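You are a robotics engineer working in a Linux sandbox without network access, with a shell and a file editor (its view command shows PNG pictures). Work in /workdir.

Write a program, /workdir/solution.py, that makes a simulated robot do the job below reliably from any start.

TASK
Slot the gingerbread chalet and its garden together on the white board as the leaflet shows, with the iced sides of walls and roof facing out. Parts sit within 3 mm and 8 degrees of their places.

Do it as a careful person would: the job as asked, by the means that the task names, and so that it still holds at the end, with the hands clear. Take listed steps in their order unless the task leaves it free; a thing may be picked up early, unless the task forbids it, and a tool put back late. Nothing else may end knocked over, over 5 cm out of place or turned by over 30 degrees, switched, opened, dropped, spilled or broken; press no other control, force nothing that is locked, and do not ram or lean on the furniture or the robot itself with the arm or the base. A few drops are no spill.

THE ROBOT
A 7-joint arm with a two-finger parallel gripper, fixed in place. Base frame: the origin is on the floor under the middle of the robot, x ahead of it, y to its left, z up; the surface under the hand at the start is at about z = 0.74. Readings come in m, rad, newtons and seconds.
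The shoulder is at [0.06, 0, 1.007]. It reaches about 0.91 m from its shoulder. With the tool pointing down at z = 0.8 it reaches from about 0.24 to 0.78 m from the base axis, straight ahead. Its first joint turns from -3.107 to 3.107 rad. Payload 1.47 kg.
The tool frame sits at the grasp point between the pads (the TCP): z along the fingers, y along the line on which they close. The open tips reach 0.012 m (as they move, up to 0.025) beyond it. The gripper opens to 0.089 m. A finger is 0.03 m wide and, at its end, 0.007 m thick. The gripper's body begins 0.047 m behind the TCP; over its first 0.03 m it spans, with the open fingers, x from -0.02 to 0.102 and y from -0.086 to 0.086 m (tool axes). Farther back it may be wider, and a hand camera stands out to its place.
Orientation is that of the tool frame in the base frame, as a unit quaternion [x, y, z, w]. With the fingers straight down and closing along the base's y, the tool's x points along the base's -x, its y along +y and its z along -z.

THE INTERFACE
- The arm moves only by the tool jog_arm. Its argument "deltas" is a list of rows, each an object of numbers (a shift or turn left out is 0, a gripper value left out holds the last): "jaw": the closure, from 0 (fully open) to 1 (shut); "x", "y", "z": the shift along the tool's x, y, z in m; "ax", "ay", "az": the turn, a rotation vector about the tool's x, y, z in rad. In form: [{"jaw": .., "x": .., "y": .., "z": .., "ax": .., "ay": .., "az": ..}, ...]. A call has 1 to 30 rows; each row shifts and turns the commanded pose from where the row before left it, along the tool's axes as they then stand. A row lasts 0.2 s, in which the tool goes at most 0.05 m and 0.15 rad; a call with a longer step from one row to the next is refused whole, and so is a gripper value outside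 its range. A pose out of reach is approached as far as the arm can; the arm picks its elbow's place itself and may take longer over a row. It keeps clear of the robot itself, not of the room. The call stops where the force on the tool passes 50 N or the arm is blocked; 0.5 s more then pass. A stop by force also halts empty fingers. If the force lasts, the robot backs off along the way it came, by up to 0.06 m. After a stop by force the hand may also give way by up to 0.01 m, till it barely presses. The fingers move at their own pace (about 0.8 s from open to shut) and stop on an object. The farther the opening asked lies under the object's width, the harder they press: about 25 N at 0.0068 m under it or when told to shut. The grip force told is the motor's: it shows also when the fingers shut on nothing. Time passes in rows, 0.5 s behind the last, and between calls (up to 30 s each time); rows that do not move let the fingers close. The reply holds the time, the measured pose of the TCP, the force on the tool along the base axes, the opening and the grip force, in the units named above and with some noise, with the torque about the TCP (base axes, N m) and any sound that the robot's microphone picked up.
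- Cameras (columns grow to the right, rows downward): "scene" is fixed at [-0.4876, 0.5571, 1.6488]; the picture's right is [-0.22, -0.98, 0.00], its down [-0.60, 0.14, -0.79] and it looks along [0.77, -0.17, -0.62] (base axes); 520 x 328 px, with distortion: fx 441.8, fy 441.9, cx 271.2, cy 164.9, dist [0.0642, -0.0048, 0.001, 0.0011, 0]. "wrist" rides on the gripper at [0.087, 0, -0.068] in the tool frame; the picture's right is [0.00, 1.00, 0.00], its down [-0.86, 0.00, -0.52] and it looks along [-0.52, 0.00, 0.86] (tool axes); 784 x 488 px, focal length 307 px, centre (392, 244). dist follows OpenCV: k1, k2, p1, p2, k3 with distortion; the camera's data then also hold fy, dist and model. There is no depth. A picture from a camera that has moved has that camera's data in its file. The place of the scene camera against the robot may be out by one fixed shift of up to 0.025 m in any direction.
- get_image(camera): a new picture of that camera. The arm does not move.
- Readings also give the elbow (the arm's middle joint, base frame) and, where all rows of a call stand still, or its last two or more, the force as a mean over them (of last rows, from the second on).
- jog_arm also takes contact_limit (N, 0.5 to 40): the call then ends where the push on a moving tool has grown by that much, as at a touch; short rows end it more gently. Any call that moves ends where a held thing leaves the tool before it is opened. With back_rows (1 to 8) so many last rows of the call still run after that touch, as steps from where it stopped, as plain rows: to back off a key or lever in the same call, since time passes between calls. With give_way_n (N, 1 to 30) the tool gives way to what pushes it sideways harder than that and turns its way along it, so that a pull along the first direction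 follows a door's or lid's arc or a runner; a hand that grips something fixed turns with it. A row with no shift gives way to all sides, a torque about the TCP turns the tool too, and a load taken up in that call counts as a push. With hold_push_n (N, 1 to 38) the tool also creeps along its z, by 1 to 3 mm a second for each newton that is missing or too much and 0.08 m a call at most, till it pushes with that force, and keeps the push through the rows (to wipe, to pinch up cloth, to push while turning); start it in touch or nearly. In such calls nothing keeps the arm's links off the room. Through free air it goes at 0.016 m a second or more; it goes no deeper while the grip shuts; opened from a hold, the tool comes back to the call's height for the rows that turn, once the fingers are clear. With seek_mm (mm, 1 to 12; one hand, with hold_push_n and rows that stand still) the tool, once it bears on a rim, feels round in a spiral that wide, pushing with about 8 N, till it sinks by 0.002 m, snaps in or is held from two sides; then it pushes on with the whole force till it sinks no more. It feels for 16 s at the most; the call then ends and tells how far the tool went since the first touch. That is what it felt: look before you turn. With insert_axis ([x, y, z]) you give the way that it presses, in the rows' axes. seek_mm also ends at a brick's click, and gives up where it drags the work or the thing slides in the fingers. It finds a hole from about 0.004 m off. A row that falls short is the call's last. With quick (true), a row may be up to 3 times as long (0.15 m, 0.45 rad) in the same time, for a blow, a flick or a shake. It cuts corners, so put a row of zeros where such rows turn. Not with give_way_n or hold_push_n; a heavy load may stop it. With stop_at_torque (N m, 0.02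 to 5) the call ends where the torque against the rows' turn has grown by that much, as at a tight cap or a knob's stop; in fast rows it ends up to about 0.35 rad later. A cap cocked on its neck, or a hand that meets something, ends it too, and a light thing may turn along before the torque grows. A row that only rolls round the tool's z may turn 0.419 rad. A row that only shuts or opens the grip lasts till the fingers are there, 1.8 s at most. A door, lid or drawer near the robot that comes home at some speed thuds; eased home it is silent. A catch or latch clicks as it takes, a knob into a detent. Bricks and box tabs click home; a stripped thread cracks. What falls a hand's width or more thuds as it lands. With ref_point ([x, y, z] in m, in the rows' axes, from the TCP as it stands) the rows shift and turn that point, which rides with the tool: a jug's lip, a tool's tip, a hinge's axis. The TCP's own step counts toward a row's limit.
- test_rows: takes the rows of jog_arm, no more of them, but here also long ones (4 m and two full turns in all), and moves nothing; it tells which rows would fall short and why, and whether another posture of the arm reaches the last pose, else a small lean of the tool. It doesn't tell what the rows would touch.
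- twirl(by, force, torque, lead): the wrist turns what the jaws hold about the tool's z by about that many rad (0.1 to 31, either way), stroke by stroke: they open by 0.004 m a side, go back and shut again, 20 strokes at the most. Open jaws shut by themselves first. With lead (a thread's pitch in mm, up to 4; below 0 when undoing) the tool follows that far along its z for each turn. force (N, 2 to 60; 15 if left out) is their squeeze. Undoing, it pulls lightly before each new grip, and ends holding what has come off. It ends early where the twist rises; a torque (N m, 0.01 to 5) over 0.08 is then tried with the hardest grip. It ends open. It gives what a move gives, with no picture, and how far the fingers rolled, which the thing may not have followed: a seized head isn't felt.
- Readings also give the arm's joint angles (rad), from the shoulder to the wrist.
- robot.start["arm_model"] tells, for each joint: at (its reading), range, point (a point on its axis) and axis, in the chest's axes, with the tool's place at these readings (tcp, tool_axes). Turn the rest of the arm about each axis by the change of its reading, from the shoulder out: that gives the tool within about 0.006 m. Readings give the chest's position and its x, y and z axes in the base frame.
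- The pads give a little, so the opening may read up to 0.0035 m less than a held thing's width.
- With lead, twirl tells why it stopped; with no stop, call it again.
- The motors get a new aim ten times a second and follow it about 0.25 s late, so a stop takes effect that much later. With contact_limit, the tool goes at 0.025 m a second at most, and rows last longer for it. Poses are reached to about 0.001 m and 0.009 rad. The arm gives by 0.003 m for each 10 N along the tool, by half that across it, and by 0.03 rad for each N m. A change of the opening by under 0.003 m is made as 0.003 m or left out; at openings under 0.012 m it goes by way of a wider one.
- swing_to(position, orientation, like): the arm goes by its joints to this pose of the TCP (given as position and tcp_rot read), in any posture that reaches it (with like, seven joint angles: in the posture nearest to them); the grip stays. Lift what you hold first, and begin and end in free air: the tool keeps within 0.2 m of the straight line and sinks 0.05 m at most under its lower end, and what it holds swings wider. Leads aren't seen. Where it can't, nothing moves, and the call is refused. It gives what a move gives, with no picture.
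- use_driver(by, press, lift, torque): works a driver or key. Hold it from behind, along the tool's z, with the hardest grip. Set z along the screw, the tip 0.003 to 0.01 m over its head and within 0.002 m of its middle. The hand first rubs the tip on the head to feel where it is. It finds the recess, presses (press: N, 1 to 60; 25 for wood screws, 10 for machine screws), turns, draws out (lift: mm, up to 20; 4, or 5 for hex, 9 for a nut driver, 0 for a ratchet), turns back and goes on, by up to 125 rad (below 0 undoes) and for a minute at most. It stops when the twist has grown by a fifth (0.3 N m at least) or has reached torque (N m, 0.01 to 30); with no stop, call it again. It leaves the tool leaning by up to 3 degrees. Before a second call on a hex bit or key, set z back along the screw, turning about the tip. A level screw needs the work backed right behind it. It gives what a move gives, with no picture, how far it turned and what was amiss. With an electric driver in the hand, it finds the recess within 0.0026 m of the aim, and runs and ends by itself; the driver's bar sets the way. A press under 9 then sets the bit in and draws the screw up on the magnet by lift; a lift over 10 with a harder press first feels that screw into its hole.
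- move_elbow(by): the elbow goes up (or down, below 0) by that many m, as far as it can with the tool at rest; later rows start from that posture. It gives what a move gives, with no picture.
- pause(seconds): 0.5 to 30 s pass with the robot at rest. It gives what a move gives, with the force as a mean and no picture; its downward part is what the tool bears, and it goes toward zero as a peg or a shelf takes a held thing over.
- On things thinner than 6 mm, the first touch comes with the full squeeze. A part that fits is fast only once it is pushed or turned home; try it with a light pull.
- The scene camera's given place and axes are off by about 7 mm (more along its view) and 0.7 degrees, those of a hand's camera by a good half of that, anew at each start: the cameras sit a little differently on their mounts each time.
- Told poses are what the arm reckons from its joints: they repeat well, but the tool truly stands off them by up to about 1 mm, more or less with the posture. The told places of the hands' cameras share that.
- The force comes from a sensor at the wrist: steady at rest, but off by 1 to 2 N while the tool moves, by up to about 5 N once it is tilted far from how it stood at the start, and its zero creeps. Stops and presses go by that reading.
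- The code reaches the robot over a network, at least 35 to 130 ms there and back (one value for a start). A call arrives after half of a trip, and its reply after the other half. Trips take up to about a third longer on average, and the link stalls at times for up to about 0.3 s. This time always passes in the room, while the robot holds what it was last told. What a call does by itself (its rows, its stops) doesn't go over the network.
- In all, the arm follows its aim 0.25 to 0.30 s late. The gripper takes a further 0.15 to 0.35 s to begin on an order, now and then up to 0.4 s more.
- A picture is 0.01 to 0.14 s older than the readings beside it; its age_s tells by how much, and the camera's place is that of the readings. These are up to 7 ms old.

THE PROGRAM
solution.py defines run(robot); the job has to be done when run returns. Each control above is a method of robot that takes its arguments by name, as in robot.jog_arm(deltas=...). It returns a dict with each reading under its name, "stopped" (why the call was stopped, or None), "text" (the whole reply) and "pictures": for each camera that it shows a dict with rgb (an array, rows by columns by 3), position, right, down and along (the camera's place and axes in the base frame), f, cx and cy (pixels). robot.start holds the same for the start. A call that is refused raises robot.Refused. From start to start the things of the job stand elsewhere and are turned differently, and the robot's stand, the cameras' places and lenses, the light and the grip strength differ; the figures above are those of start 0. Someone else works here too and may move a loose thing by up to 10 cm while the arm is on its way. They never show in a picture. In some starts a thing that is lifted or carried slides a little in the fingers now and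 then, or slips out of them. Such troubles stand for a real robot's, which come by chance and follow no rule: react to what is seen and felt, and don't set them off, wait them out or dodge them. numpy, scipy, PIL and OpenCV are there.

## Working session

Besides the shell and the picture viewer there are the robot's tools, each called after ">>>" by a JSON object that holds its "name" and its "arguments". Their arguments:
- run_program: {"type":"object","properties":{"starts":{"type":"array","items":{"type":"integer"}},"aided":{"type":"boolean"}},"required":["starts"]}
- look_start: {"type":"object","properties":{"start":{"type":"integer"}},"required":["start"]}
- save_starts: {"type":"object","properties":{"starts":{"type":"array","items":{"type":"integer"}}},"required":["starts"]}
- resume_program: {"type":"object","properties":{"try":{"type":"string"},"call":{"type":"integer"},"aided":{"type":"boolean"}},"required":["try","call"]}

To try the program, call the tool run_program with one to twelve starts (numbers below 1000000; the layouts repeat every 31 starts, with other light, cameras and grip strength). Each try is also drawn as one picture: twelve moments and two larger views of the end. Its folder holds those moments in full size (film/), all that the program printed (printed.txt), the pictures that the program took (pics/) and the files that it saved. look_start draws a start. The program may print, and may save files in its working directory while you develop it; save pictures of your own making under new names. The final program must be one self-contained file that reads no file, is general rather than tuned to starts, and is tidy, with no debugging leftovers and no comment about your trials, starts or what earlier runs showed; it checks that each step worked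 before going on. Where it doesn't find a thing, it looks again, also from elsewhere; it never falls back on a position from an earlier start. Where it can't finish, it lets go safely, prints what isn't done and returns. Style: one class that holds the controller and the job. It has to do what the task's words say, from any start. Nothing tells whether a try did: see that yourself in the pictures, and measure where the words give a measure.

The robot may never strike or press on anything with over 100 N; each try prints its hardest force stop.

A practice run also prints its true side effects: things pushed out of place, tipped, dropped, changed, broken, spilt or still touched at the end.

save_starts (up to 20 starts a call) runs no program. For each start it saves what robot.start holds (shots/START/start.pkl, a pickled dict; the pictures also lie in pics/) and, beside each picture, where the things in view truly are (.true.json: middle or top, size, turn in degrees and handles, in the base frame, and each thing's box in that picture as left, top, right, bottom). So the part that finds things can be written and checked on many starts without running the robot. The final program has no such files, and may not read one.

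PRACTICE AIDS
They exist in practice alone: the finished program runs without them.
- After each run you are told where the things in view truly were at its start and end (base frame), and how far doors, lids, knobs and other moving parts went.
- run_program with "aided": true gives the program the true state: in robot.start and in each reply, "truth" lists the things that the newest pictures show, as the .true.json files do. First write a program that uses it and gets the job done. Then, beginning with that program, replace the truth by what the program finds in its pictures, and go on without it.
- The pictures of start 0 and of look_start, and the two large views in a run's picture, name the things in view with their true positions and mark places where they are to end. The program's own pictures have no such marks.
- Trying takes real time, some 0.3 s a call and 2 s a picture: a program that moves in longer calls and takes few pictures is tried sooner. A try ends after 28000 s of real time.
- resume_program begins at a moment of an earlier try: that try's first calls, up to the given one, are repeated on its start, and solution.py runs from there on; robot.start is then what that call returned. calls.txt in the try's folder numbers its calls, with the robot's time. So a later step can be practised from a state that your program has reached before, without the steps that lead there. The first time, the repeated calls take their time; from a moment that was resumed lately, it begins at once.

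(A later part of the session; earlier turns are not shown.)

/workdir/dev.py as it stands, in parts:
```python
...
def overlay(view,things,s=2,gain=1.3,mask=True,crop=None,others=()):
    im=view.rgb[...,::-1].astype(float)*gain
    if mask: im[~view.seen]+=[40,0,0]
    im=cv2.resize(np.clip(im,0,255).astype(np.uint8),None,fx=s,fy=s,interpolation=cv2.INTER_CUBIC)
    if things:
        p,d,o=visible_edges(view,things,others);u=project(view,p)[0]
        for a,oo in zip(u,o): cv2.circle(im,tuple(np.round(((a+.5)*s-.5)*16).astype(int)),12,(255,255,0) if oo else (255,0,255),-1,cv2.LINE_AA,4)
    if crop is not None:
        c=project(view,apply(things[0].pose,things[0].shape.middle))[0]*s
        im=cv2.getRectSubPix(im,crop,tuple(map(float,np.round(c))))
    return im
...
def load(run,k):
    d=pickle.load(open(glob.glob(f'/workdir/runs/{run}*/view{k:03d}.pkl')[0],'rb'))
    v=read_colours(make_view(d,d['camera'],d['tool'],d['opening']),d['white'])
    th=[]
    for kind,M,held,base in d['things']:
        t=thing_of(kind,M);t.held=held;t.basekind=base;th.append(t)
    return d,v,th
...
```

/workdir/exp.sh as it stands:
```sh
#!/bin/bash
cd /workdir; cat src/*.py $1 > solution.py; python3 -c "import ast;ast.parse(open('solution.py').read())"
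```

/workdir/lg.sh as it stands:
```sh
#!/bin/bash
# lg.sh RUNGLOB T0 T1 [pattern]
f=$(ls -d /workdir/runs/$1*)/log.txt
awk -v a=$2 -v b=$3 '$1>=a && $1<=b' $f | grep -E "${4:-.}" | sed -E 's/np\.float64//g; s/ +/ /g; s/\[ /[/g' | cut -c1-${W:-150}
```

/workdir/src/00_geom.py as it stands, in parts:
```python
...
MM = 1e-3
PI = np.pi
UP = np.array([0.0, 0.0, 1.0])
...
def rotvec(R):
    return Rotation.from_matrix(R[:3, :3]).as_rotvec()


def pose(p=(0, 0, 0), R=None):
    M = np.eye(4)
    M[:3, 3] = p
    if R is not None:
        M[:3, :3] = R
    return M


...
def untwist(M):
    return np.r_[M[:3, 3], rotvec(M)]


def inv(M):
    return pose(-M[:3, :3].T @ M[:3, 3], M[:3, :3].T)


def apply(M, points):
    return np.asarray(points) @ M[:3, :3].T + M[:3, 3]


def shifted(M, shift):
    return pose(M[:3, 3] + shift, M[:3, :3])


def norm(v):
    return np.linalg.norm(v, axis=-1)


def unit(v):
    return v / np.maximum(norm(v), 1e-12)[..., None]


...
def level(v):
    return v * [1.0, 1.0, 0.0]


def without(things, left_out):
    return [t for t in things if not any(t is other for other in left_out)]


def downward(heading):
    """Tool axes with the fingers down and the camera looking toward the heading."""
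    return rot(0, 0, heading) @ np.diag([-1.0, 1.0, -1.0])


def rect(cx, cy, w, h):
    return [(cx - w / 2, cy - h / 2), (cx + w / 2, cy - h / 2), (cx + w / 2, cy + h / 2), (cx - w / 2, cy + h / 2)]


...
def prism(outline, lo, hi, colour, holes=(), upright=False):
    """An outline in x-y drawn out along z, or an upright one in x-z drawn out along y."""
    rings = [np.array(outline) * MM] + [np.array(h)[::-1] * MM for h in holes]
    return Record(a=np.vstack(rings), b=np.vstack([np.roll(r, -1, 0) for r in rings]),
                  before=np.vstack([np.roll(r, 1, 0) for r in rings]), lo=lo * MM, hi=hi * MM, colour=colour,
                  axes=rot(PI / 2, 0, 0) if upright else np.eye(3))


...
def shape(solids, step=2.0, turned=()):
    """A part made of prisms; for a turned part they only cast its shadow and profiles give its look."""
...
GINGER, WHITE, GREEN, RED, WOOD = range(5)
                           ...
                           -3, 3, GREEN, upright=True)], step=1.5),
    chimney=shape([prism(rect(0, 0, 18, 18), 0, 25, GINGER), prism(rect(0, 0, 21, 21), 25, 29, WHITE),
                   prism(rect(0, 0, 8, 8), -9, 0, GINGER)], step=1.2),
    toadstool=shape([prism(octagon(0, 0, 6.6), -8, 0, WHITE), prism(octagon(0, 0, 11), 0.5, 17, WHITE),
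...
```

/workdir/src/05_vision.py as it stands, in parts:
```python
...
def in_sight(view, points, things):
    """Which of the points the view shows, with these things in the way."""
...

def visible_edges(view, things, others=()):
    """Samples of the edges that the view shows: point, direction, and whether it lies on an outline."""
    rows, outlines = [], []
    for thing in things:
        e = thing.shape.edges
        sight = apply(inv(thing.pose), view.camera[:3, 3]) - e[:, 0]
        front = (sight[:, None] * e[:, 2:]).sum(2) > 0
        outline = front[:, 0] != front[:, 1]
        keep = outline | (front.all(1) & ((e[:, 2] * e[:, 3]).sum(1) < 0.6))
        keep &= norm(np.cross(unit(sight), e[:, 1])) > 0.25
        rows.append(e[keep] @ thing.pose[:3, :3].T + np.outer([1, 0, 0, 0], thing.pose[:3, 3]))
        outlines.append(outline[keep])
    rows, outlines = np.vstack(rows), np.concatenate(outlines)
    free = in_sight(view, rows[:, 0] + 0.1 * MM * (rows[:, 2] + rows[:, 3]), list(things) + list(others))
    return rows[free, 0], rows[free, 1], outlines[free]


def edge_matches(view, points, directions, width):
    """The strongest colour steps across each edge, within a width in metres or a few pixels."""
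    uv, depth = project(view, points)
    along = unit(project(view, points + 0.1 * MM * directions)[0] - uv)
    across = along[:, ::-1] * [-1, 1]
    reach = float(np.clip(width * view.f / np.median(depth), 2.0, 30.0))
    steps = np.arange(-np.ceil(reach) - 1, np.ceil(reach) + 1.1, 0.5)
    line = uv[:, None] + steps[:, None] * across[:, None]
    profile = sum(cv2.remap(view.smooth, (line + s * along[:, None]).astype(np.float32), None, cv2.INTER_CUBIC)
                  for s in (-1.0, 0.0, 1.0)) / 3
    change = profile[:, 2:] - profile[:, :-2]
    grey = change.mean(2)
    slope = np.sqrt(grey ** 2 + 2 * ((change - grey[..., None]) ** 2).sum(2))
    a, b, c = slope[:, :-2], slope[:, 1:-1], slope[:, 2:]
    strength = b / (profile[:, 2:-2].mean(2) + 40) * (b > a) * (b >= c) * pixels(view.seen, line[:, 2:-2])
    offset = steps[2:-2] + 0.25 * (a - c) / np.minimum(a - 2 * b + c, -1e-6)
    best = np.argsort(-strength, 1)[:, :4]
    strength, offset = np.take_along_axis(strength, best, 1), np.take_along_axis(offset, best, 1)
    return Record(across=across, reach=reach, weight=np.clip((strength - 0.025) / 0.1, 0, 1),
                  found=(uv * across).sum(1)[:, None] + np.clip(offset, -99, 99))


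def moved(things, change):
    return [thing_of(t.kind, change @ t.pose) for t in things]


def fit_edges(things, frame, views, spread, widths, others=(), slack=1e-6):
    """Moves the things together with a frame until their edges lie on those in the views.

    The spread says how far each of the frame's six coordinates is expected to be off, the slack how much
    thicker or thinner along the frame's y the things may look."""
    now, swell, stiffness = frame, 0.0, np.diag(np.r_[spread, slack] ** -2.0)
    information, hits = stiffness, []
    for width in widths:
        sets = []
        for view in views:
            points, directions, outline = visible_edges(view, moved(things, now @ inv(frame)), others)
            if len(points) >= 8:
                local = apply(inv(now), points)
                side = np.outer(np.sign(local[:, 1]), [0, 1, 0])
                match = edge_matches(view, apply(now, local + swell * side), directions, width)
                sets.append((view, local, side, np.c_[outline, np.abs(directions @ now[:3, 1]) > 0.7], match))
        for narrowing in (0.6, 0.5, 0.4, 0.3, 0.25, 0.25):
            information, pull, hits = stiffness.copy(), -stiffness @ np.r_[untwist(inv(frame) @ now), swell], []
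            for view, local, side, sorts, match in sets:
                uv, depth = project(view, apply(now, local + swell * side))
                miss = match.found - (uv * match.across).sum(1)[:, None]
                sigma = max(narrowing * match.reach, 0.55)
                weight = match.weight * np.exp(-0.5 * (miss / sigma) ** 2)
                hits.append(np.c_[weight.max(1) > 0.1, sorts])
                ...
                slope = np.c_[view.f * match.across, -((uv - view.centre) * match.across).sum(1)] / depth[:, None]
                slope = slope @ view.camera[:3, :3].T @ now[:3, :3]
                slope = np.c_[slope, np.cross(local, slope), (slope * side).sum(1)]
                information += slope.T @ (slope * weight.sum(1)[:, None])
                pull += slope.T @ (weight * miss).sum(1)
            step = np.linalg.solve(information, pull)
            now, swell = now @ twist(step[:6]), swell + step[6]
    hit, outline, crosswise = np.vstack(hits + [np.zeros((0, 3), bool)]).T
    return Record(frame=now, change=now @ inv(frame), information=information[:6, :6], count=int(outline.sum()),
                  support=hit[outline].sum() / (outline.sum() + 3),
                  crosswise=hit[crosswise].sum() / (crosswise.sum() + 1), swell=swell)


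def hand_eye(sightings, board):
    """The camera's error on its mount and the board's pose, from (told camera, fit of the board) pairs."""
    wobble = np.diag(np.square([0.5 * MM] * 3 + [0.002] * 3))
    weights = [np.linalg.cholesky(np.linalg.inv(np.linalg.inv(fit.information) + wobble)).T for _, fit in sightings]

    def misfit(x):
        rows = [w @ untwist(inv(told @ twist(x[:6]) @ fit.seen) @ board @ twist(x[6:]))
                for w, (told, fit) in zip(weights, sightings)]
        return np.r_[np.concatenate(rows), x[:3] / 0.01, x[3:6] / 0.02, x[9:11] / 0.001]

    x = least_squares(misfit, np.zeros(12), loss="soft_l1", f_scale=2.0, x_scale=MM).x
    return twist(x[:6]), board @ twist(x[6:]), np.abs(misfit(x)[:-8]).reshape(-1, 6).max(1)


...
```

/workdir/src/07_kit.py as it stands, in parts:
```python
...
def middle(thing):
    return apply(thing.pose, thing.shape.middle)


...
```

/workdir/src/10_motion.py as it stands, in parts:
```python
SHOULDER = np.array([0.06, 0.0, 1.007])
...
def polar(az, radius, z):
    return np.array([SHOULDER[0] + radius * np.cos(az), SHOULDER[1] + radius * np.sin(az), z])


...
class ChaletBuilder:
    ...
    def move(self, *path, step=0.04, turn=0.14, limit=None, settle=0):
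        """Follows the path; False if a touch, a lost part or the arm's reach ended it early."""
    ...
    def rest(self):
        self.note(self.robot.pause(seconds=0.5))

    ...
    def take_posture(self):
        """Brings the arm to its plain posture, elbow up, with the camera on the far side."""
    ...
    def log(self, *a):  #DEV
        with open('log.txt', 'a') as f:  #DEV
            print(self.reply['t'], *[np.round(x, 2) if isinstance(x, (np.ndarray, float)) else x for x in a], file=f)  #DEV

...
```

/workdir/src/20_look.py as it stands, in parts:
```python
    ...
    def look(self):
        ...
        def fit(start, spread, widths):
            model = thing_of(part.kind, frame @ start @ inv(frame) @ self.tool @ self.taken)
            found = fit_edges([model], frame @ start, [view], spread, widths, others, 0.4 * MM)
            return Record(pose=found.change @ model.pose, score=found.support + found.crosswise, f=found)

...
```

View /workdir/v/a.png

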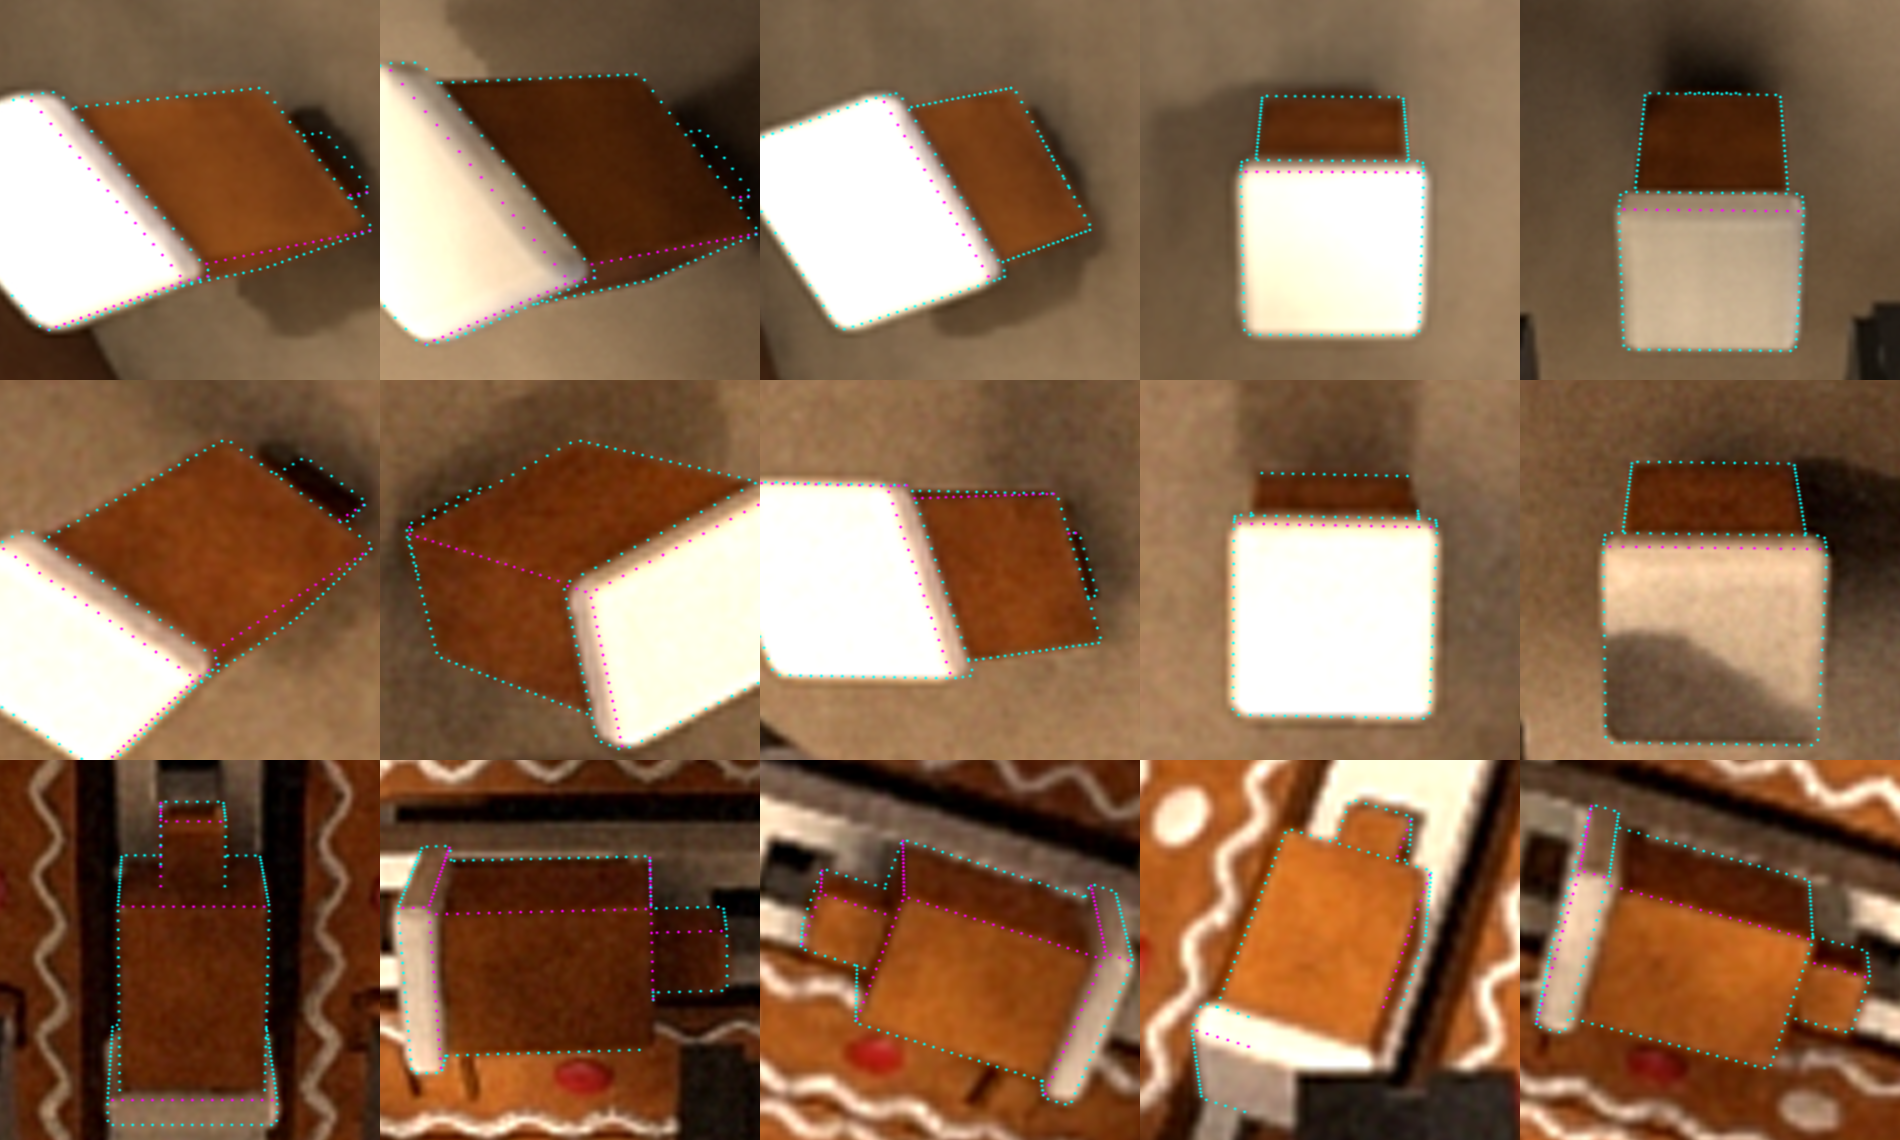

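```bash
cd /workdir && cat > e14.py <<'EOF'

def run(robot):
    b=ChaletBuilder(robot)
    b.take_posture()
    rng=np.random.default_rng(0)
    G=pose(polar(.3,.55,.95),downward(.3+PI))
    b.move(G,settle=2)
    def rec(tag): b.log(tag,(b.aim[:3,3]-G[:3,3])*1000,(b.tool[:3,3]-b.aim[:3,3])*1000,rotvec(inv(b.aim)@b.tool)*1000,np.round(b.joints*1000).astype(int))
    rec('start');b.rest();rec('rest')
    for k in range(10):
        b.move(shifted(G,rng.uniform(-.008,.008,3)));rec('big')
    t=unit(np.cross(UP,level(G[:3,3]-SHOULDER)));r=np.cross(t,UP)
    for d in (t,r):
      for k in list(range(9))+list(range(7,-1,-1)):
        b.move(shifted(G,d*k*.0003));rec('small')
    for k in range(8):
        M=shifted(G,t*k*.0003);b.move(shifted(M,UP*.004+t*.003),M);rec('via')
EOF
./exp.sh e14.py
```

```text
(no output)
```

>>> {"name": "run_program", "arguments": {"starts": [1]}}

```text
start 1: the program ran to its end; ended at 54 s after 56 calls; force stops 0; side effects: none; picture: runs/023_start1/film.png
truly, at the start (base frame, m): gingerbread board middle [0.45, -0.08, 0.748], turned -89.0 degrees; gingerbread side wall middle [0.325, 0.159, 0.783], turned -86.0 degrees; gingerbread gable middle [0.415, 0.165, 0.798], turned -86.0 degrees; gingerbread side wall middle [0.37, 0.162, 0.783], turned -86.0 degrees; gingerbread gable middle [0.46, 0.168, 0.798], turned -86.0 degrees; gingerbread roof plank middle [0.292, -0.408, 0.744], turned 167.0 degrees; gingerbread roof plank middle [0.363, -0.336, 0.744], turned -7.0 degrees; gingerbread roof plank middle [0.29, -0.249, 0.744], turned 11.0 degrees; gingerbread roof plank middle [0.437, -0.331, 0.744], turned -166.0 degrees; sugar ridge beam middle [0.567, -0.311, 0.746], turned -2.0 degrees; red-dotted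 fir half middle [0.613, 0.134, 0.789], turned -89.0 degrees; white-dotted fir half middle [0.614, 0.064, 0.784], turned -89.0 degrees; red-dotted fir half middle [0.615, -0.006, 0.789], turned -89.0 degrees; white-dotted fir half middle [0.616, -0.076, 0.784], turned -89.0 degrees; gingerbread chimney middle [0.545, 0.115, 0.759], turned 111.0 degrees; marzipan toadstool middle [0.297, -0.169, 0.759], turned -85.0 degrees
truly, at the end (base frame, m): gingerbread board middle [0.45, -0.08, 0.748], turned -89.0 degrees; gingerbread side wall middle [0.325, 0.159, 0.783], turned -86.0 degrees; gingerbread gable middle [0.415, 0.165, 0.798], turned -86.0 degrees; gingerbread side wall middle [0.37, 0.162, 0.783], turned -86.0 degrees; gingerbread gable middle [0.46, 0.168, 0.798], turned -86.0 degrees; gingerbread roof plank middle [0.292, -0.408, 0.744], turned 167.0 degrees; gingerbread roof plank middle [0.363, -0.336, 0.744], turned -7.0 degrees; gingerbread roof plank middle [0.29, -0.249, 0.744], turned 11.0 degrees; gingerbread roof plank middle [0.437, -0.331, 0.744], turned -166.0 degrees; sugar ridge beam middle [0.567, -0.311, 0.746], turned -2.0 degrees; red-dotted fir half middle [0.613, 0.134, 0.789], turned -89.0 degrees; white-dotted fir half middle [0.614, 0.064, 0.784], turned -89.0 degrees; red-dotted fir half middle [0.615, -0.006, 0.789], turned -89.0 degrees; white-dotted fir half middle [0.616, -0.076, 0.784], turned -89.0 degrees; gingerbread chimney middle [0.545, 0.115, 0.759], turned 111.0 degrees; marzipan toadstool middle [0.297, -0.169, 0.759], turned -85.0 degrees
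```

```bash
cd /workdir && ./lg.sh 023 0 1000 | cut -d' ' -f2-
```

```text
start [0. 0. 0.] [-0.04 0.46 -0.2 ] [4.55 -3.36 0.93] [136 286 185 1731 -54 1131 38]
rest [0. 0. 0.] [-0.14 0.26 -0. ] [4.55 -3.36 0.93] [136 286 185 1731 -54 1131 37]
big [2.19 -3.68 -7.34] [-0.33 -0.25 0.24] [4.55 -3.36 0.93] [131 295 182 1740 -54 1115 30]
big [-7.74 5.01 6.6 ] [-0.3 -0.15 -0. ] [4.55 -3.36 0.93] [143 260 190 1749 -51 1141 49]
big [1.71 3.67 0.7 ] [0.46 -0.51 0.1 ] [0. 0. 0.93] [141 295 185 1719 -59 1134 45]
big [6.96 5.05 -7.96] [0. 0.61 0.46] [-1.98 -0.3 0.93] [147 318 185 1710 -65 1119 51]
big [5.72 -7.46 3.67] [-0.55 0.33 0.43] [-1.98 -0.3 0.93] [129 290 178 1714 -58 1141 24]
big [-5.19 5.81 0.66] [0.15 -0.55 0.24] [-2.28 1.68 0.93] [145 272 188 1751 -58 1124 54]
big [-3.2 -1.24 -7.55] [-0.73 0.1 0.35] [-1.98 -0.3 0.93] [136 276 183 1768 -58 1103 40]
big [-6.01 2.73 2.36] [-0.02 -0.27 0.34] [-2.28 1.68 0.93] [141 264 187 1754 -56 1127 47]
big [1.85 -1.86 7.96] [-0.68 -0.07 -0.06] [-1.98 -0.3 0.93] [136 281 183 1717 -56 1150 35]
big [7.69 2.97 2.41] [-0.23 -0. 0.39] [-1.98 -0.3 0.93] [143 311 183 1691 -63 1147 45]
small [0. 0. 0.] [-0.24 -0.54 0.3 ] [-2.28 1.68 0.93] [138 283 183 1737 -58 1126 40]
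small [-0.09 0.29 0. ] [0.05 -0.72 0.4 ] [-1.98 -0.3 0.93] [138 283 183 1735 -58 1127 40]
small [-0.18 0.57 0. ] [0.34 0.09 0.6 ] [-1.98 -0.3 0.93] [140 284 183 1733 -58 1129 42]
small [-0.27 0.86 0. ] [0.43 -0.3 0.5 ] [-1.98 -0.3 0.93] [140 284 183 1733 -58 1127 42]
small [-0.35 1.15 0. ] [-0.38 -0.28 0.4 ] [-1.98 -0.3 0.93] [140 283 183 1737 -58 1127 44]
small [-0.44 1.43 0. ] [-0.19 -0.57 0.4 ] [-1.98 -0.3 0.93] [140 283 183 1737 -58 1127 44]
small [-0.53 1.72 0. ] [0.3 0.24 0.7 ] [-1.98 -0.3 0.93] [141 284 185 1733 -59 1127 45]
small [-0.62 2.01 0. ] [0.39 -0.14 0.6 ] [-1.98 -0.3 0.93] [141 284 185 1735 -59 1127 45]
small [-0.71 2.29 0. ] [0.47 -0.43 0.6 ] [-1.98 -0.3 0.93] [141 284 185 1735 -59 1127 45]
small [-0.62 2.01 0. ] [0.39 -0.14 0.6 ] [-1.98 -0.3 0.93] [141 284 185 1735 -59 1127 45]
small [-0.53 1.72 0. ] [0.3 0.14 0.6 ] [-1.98 -0.3 0.93] [141 284 185 1735 -59 1127 45]
small [-0.44 1.43 0. ] [0.21 0.43 0.6 ] [-1.98 -0.3 0.93] [141 284 185 1735 -59 1127 45]
small [-0.35 1.15 0. ] [-0.18 -0.48 0.3 ] [-1.98 -0.3 0.93] [140 283 183 1737 -58 1127 44]
small [-0.27 0.86 0. ] [-0.27 -0.1 0.3 ] [-1.98 -0.3 0.93] [140 283 183 1737 -58 1127 44]
small [-0.18 0.57 0. ] [-0.36 0.19 0.3 ] [-1.98 -0.3 0.93] [140 283 183 1737 -58 1127 44]
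small [-0.09 0.29 0. ] [0.25 -0.62 0.5 ] [-1.98 -0.3 0.93] [138 283 183 1735 -58 1127 40]
small [0. 0. 0.] [0.06 0.06 0.5 ] [-1.98 -0.3 0.93] [140 283 183 1735 -58 1127 40]
small [0. 0. 0.] [0.06 0.06 0.6 ] [-1.98 -0.3 0.93] [140 283 183 1735 -58 1127 40]
small [0.29 0.09 0. ] [-0.22 -0.12 0.5 ] [-1.98 -0.3 0.93] [140 283 183 1735 -58 1127 40]
small [0.57 0.18 0. ] [-0.51 -0.21 0.5 ] [-1.98 -0.3 0.93] [140 283 183 1735 -58 1127 40]
small [0.86 0.27 0. ] [0.11 -0.6 0.7 ] [-1.98 -0.3 0.93] [138 286 183 1731 -58 1129 40]
small [1.15 0.35 0. ] [-0.28 -0.59 0.6 ] [-1.98 -0.3 0.93] [138 286 183 1731 -58 1129 40]
small [1.43 0.44 0. ] [-0.37 0.32 0.7 ] [-1.98 -0.3 0.93] [140 288 183 1728 -59 1129 42]
small [1.72 0.53 0. ] [-0.65 0.33 0.6 ] [-1.98 -0.3 0.93] [140 288 183 1728 -59 1129 42]
small [2.01 0.62 0. ] [0.16 -0.26 0.6 ] [-1.98 -0.3 0.93] [140 291 183 1724 -59 1131 42]
small [2.29 0.71 0. ] [-0.13 -0.25 0.6 ] [-1.98 -0.3 0.93] [140 291 183 1724 -59 1131 42]
small [2.01 0.62 0. ] [0.16 -0.16 0.6 ] [-1.98 -0.3 0.93] [140 291 183 1724 -59 1131 42]
small [1.72 0.53 0. ] [0.45 -0.07 0.6 ] [-1.98 -0.3 0.93] [140 291 183 1724 -59 1131 42]
small [1.43 0.44 0. ] [-0.17 0.22 0.5 ] [-2.28 1.68 0.93] [140 288 183 1728 -59 1129 42]
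small [1.15 0.35 0. ] [0.12 0.11 0.3 ] [-1.98 -0.3 0.93] [140 288 183 1728 -59 1129 42]
small [0.86 0.27 0. ] [0.41 0.2 0.3 ] [-1.98 -0.3 0.93] [140 288 183 1728 -59 1129 42]
small [0.57 0.18 0. ] [0.39 -0.51 0.3 ] [-2.28 1.68 0.93] [138 286 183 1731 -58 1129 40]
small [0.29 0.09 0. ] [-0.32 0.08 0.3 ] [-2.28 1.68 0.93] [140 283 183 1735 -58 1127 42]
small [0. 0. 0.] [-0.04 0.16 0.4 ] [-1.98 -0.3 0.93] [140 283 183 1735 -58 1127 42]
via [0. 0. 0.] [-0.04 0.06 0.4 ] [-2.28 1.68 0.93] [140 283 183 1735 -58 1127 42]
via [-0.09 0.29 0. ] [-0.15 -0.32 -0.1 ] [-1.98 -0.3 0.93] [140 283 183 1737 -58 1126 40]
via [-0.18 0.57 0. ] [0.14 -0.11 0.6 ] [-2.28 1.68 0.93] [140 283 183 1735 -58 1127 42]
via [-0.27 0.86 0. ] [0.13 -0.1 0.6 ] [-1.98 -0.3 0.93] [140 284 183 1735 -58 1127 42]
via [-0.35 1.15 0. ] [0.32 0.02 0.7 ] [-2.28 1.68 0.93] [141 284 183 1733 -58 1127 44]
via [-0.44 1.43 0. ] [0.61 -0.07 0.5 ] [-2.28 1.68 0.93] [141 284 183 1733 -58 1129 44]
via [-0.53 1.72 0. ] [-0.4 -0.16 0.3 ] [-1.98 -0.3 0.93] [141 283 183 1737 -58 1127 44]
via [-0.62 2.01 0. ] [-0.11 -0.34 0.2 ] [-2.28 1.68 0.93] [141 283 183 1737 -58 1127 44]
```

```bash
cd /workdir && python3 - <<'EOF'
def sub(path, old, new, count=1):
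    s=open(path).read()
    assert old in s, (path, old)
    open(path,'w').write(s.replace(old,new,count))
sub('src/00_geom.py','''    chimney=shape([prism(rect(0, 0, 18, 18), 0, 25, GINGER), prism(rect(0, 0, 21, 21), 25, 29, WHITE),
                   prism(rect(0, 0, 8, 8), -9, 0, GINGER)], step=1.2),''','''    chimney=shape([prism(rect(0, 0, 17.7, 17.7), 0, 24.7, GINGER), prism(rect(0, 0, 20.5, 20.5), 24.7, 28.1, WHITE),
                   prism(rect(0, 0, 7.7, 7.7), -9, 0, GINGER)], step=1.2),''')
s=open('src/05_vision.py').read()
a=s.index('def visible_edges');b=s.index('def edge_matches')
s=s[:a]+'''def visible_edges(view, things, others=()):
    """Samples of the edges that the view shows: point, direction, and the outward normal if on an outline."""
    eye = view.camera[:3, 3]
    e = np.vstack([t.shape.edges @ t.pose[:3, :3].T + np.outer([1, 0, 0, 0], t.pose[:3, 3]) for t in things])
    sight = unit(eye - e[:, 0])
    front = (sight[:, None] * e[:, 2:]).sum(2) > 0
    outline, normal, corner = front[:, 0] != front[:, 1], np.cross(sight, e[:, 1]), e[:, 2] + e[:, 3]
    keep = (outline | (front.all(1) & ((e[:, 2] * e[:, 3]).sum(1) < 0.6))) & (norm(normal) > 0.25)
    keep[keep] = in_sight(view, (e[:, 0] + 0.1 * MM * corner)[keep], list(things) + list(others))
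    outward = unit(normal) * (np.sign((normal * corner).sum(1)) * outline)[:, None]
    return e[keep, 0], e[keep, 1], outward[keep]


'''+s[b:]
s=s.replace('''def fit_edges(things, frame, views, spread, widths, others=(), slack=1e-6):''','''def fit_edges(things, frame, views, spread, widths, others=()):''')
s=s.replace('''    The spread says how far each of the frame's six coordinates is expected to be off, the slack how much
    thicker or thinner along the frame's y the things may look."""
    now, swell, stiffness = frame, 0.0, np.diag(np.r_[spread, slack] ** -2.0)''','''    The spread says how far each of the frame's six coordinates is expected to be off.  Outlines may look
    a little swollen or shrunk, which must not be taken for nearness."""
    now, swell, stiffness = frame, 0.0, np.diag(np.r_[spread, 0.3 * MM] ** -2.0)''')
s=s.replace('''            points, directions, outline = visible_edges(view, moved(things, now @ inv(frame)), others)
            if len(points) >= 8:
                local = apply(inv(now), points)
                side = np.outer(np.sign(local[:, 1]), [0, 1, 0])
                match = edge_matches(view, apply(now, local + swell * side), directions, width)
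                sets.append((view, local, side, np.c_[outline, np.abs(directions @ now[:3, 1]) > 0.7], match))''','''            points, directions, outward = visible_edges(view, moved(things, now @ inv(frame)), others)
            if len(points) >= 8:
                sorts = np.c_[norm(outward) > 0, np.abs(directions @ now[:3, 1]) > 0.7]
                match = edge_matches(view, points + swell * outward, directions, width)
                sets.append((view, apply(inv(now), points), outward @ now[:3, :3], sorts, match))''')
s=s.replace('''    return Record(frame=now, change=now @ inv(frame), information=information[:6, :6], count=int(outline.sum()),
                  support=hit[outline].sum() / (outline.sum() + 3),
                  crosswise=hit[crosswise].sum() / (crosswise.sum() + 1), swell=swell)''','''    return Record(frame=now, change=now @ inv(frame), covariance=np.linalg.inv(information)[:6, :6],
                  swell=swell,  #DEV
                  count=int(outline.sum()), support=hit[outline].sum() / (outline.sum() + 3),
                  crosswise=hit[crosswise].sum() / (crosswise.sum() + 1))''')
s=s.replace('np.linalg.inv(np.linalg.inv(fit.information) + wobble)','np.linalg.inv(fit.covariance + wobble)')
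open('src/05_vision.py','w').write(s)
sub('dev.py','for a,oo in zip(u,o):','for a,oo in zip(u,norm(o)>0):')
EOF
cat > t12.py <<'EOF'
exec(open('/workdir/dev.py').read())
for run,kind,ks in (('022_start1','chimney',(88,89)),('022_start6','chimney',(93,94)),('022_start1','toadstool',(57,58)),('022_start6','toadstool',(62,63))):
    D=[load(run,k) for k in ks];th=D[0][2];t=[x for x in th if x.kind==kind][0]
    tr=np.array([x['centre'] for x in D[0][0]['truth'] if kind in x['name']][0]);foot=[x['foot_top_z'][0] for x in D[0][0]['truth'] if kind in x['name']][0]
    for V in ([D[0][1]],[D[1][1]],[D[0][1],D[1][1]]):
        f=pose(middle(t));r=fit_edges([t],f,V,[.0025,.0025,.003,.003,.003,.03],[5*MM,2.5*MM,2*MM,MM],without(th,[t]))
        M=r.change@t.pose;print(kind,(M[:3,3]-np.r_[tr[:2],foot+.009])*1000,round(r.support,2),round(r.swell*1000,2),np.sqrt(np.diag(r.covariance))[:3]*1000)
# in hand, vs truth
for run,kind,ks in (('022_start6','chimney',(95,97)),('022_start1','toadstool',(59,60,61,68,69,70)),('022_start6','toadstool',(64,65,70))):
  for k in ks:
    d,v,th=load(run,k);t=[x for x in th if x.kind==kind][0];tr=[x for x in d['truth'] if kind in x['name']][0]
    t.pose=pose(np.array(tr['centre'])+UP*.001-t.pose[:3,:3]@t.shape.middle,t.pose[:3,:3])
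    f=d['tool']@pose(UP*.017);r=fit_edges([t],f,[v],[.002,.001,.002,.008,.05,.008],[3*MM,2*MM,MM,MM],without(th,[t]));M=r.change@t.pose
    print(kind,k,untwist(inv(f)@r.frame)*1000,r.count,round(r.support,2),round(r.crosswise,2),round(r.swell*1000,2),'tilt',round(np.degrees(np.arccos(M[2,2])),1),tr['tilt'])
EOF
python3 t12.py
```

```text
chimney [ 0.42 -0.34  2.12] 0.94 -0.18 [0.31 0.94 2.22]
chimney [-0.12  0.82 -0.13] 0.96 0.03 [0.32 0.95 1.33]
chimney [0.16 0.15 0.83] 0.96 -0.08 [0.12 0.31 0.49]
chimney [0.31 0.29 1.52] 0.96 -0.18 [0.15 0.69 2.39]
chimney [0.56 0.76 2.28] 0.89 -0.24 [0.09 0.76 1.72]
chimney [0.49 0.26 1.25] 0.92 -0.17 [0.08 0.33 0.82]
toadstool [ 0.04 -0.16 -1.07] 0.93 0.15 [0.73 0.79 2.42]
toadstool [-0.14  0.2   0.23] 0.72 0.17 [0.89 0.98 1.76]
toadstool [-0.23  0.19  0.22] 0.81 0.22 [0.4  0.44 0.91]
toadstool [ 0.62 -0.68 -0.66] 0.88 0.11 [0.61 0.87 2.42]
toadstool [ 0.58 -0.28  0.06] 0.85 0.14 [0.72 1.04 1.84]
toadstool [ 0.6  -0.41 -0.1 ] 0.87 0.16 [0.35 0.5  1.  ]
chimney 95 [-0.31 -0.2   0.6   3.66 -1.44 -0.58] 72 0.96 0.78 -0.08 tilt 0.5 1
chimney 97 [-0.15 -0.3   0.45  1.34 -5.99 -0.11] 73 0.96 0.75 -0.11 tilt 0.1 0
toadstool 59 [-0.09  0.03  0.59 -1.05 23.3  -0.15] 42 0.69 0.62 -0.04 tilt 1.0 0
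toadstool 60 [-0.07 -0.18 -0.05 -1.11 85.08 -0.25] 42 0.84 0.9 -0.06 tilt 4.3 4
toadstool 61 [ 0.29 -0.05  0.44  3.86 22.87  0.23] 35 0.89 0.95 -0.03 tilt 1.1 1
toadstool 68 [-1.13  1.01  0.59 -1.08 27.46 -0.07] 40 0.58 0.62 -0.13 tilt 1.4 7
toadstool 69 [-1.14  0.9   0.4  -0.16 28.53  0.06] 40 0.63 0.71 -0.17 tilt 1.5 7
toadstool 70 [ 0.93 -1.07 -0.93  0.56 20.94 -0.03] 34 0.49 0.44 0.18 tilt 1.4 8
toadstool 64 [-0.33 -0.14 -0.18  0.76 18.13 -0.05] 42 0.82 0.86 -0.04 tilt 1.1 0
toadstool 65 [-0.01 -0.32 -0.03  0.29 47.97 -0.01] 42 0.84 0.86 -0.06 tilt 2.6 1
toadstool 70 [ 0.24  0.1  -0.04  0.03 46.25  0.  ] 42 0.84 0.9 -0.04 tilt 2.2 1
```

```bash
cd /workdir && ls && wc -l src/*.py
```

```text
B1.npy
base.py
build.sh
cal0.py
dev.py
e1.py
e10.py
e11.py
e12.py
e13.py
e14.py
e2.py
e3.py
e4.py
e5.py
e6.py
e7.py
e8.py
e9.py
exp.sh
lg.sh
m2.py
m3.py
m4.py
meas.py
mk.sh
mont.py
pics
resume.sh
runs
shots
solution.py
src
src_ctx3
start0
t0.py
t1.py
t10.py
t11.py
t12.py
t2.py
t3.py
t4.py
t5.py
t6.py
t7.py
t8.py
t9.py
tab.py
v
vis0.py
x1.npy
  278 src/00_geom.py
  299 src/05_vision.py
  134 src/07_kit.py
  228 src/10_motion.py
  242 src/20_look.py
   91 src/30_plan.py
  260 src/40_job.py
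 1532 total
```

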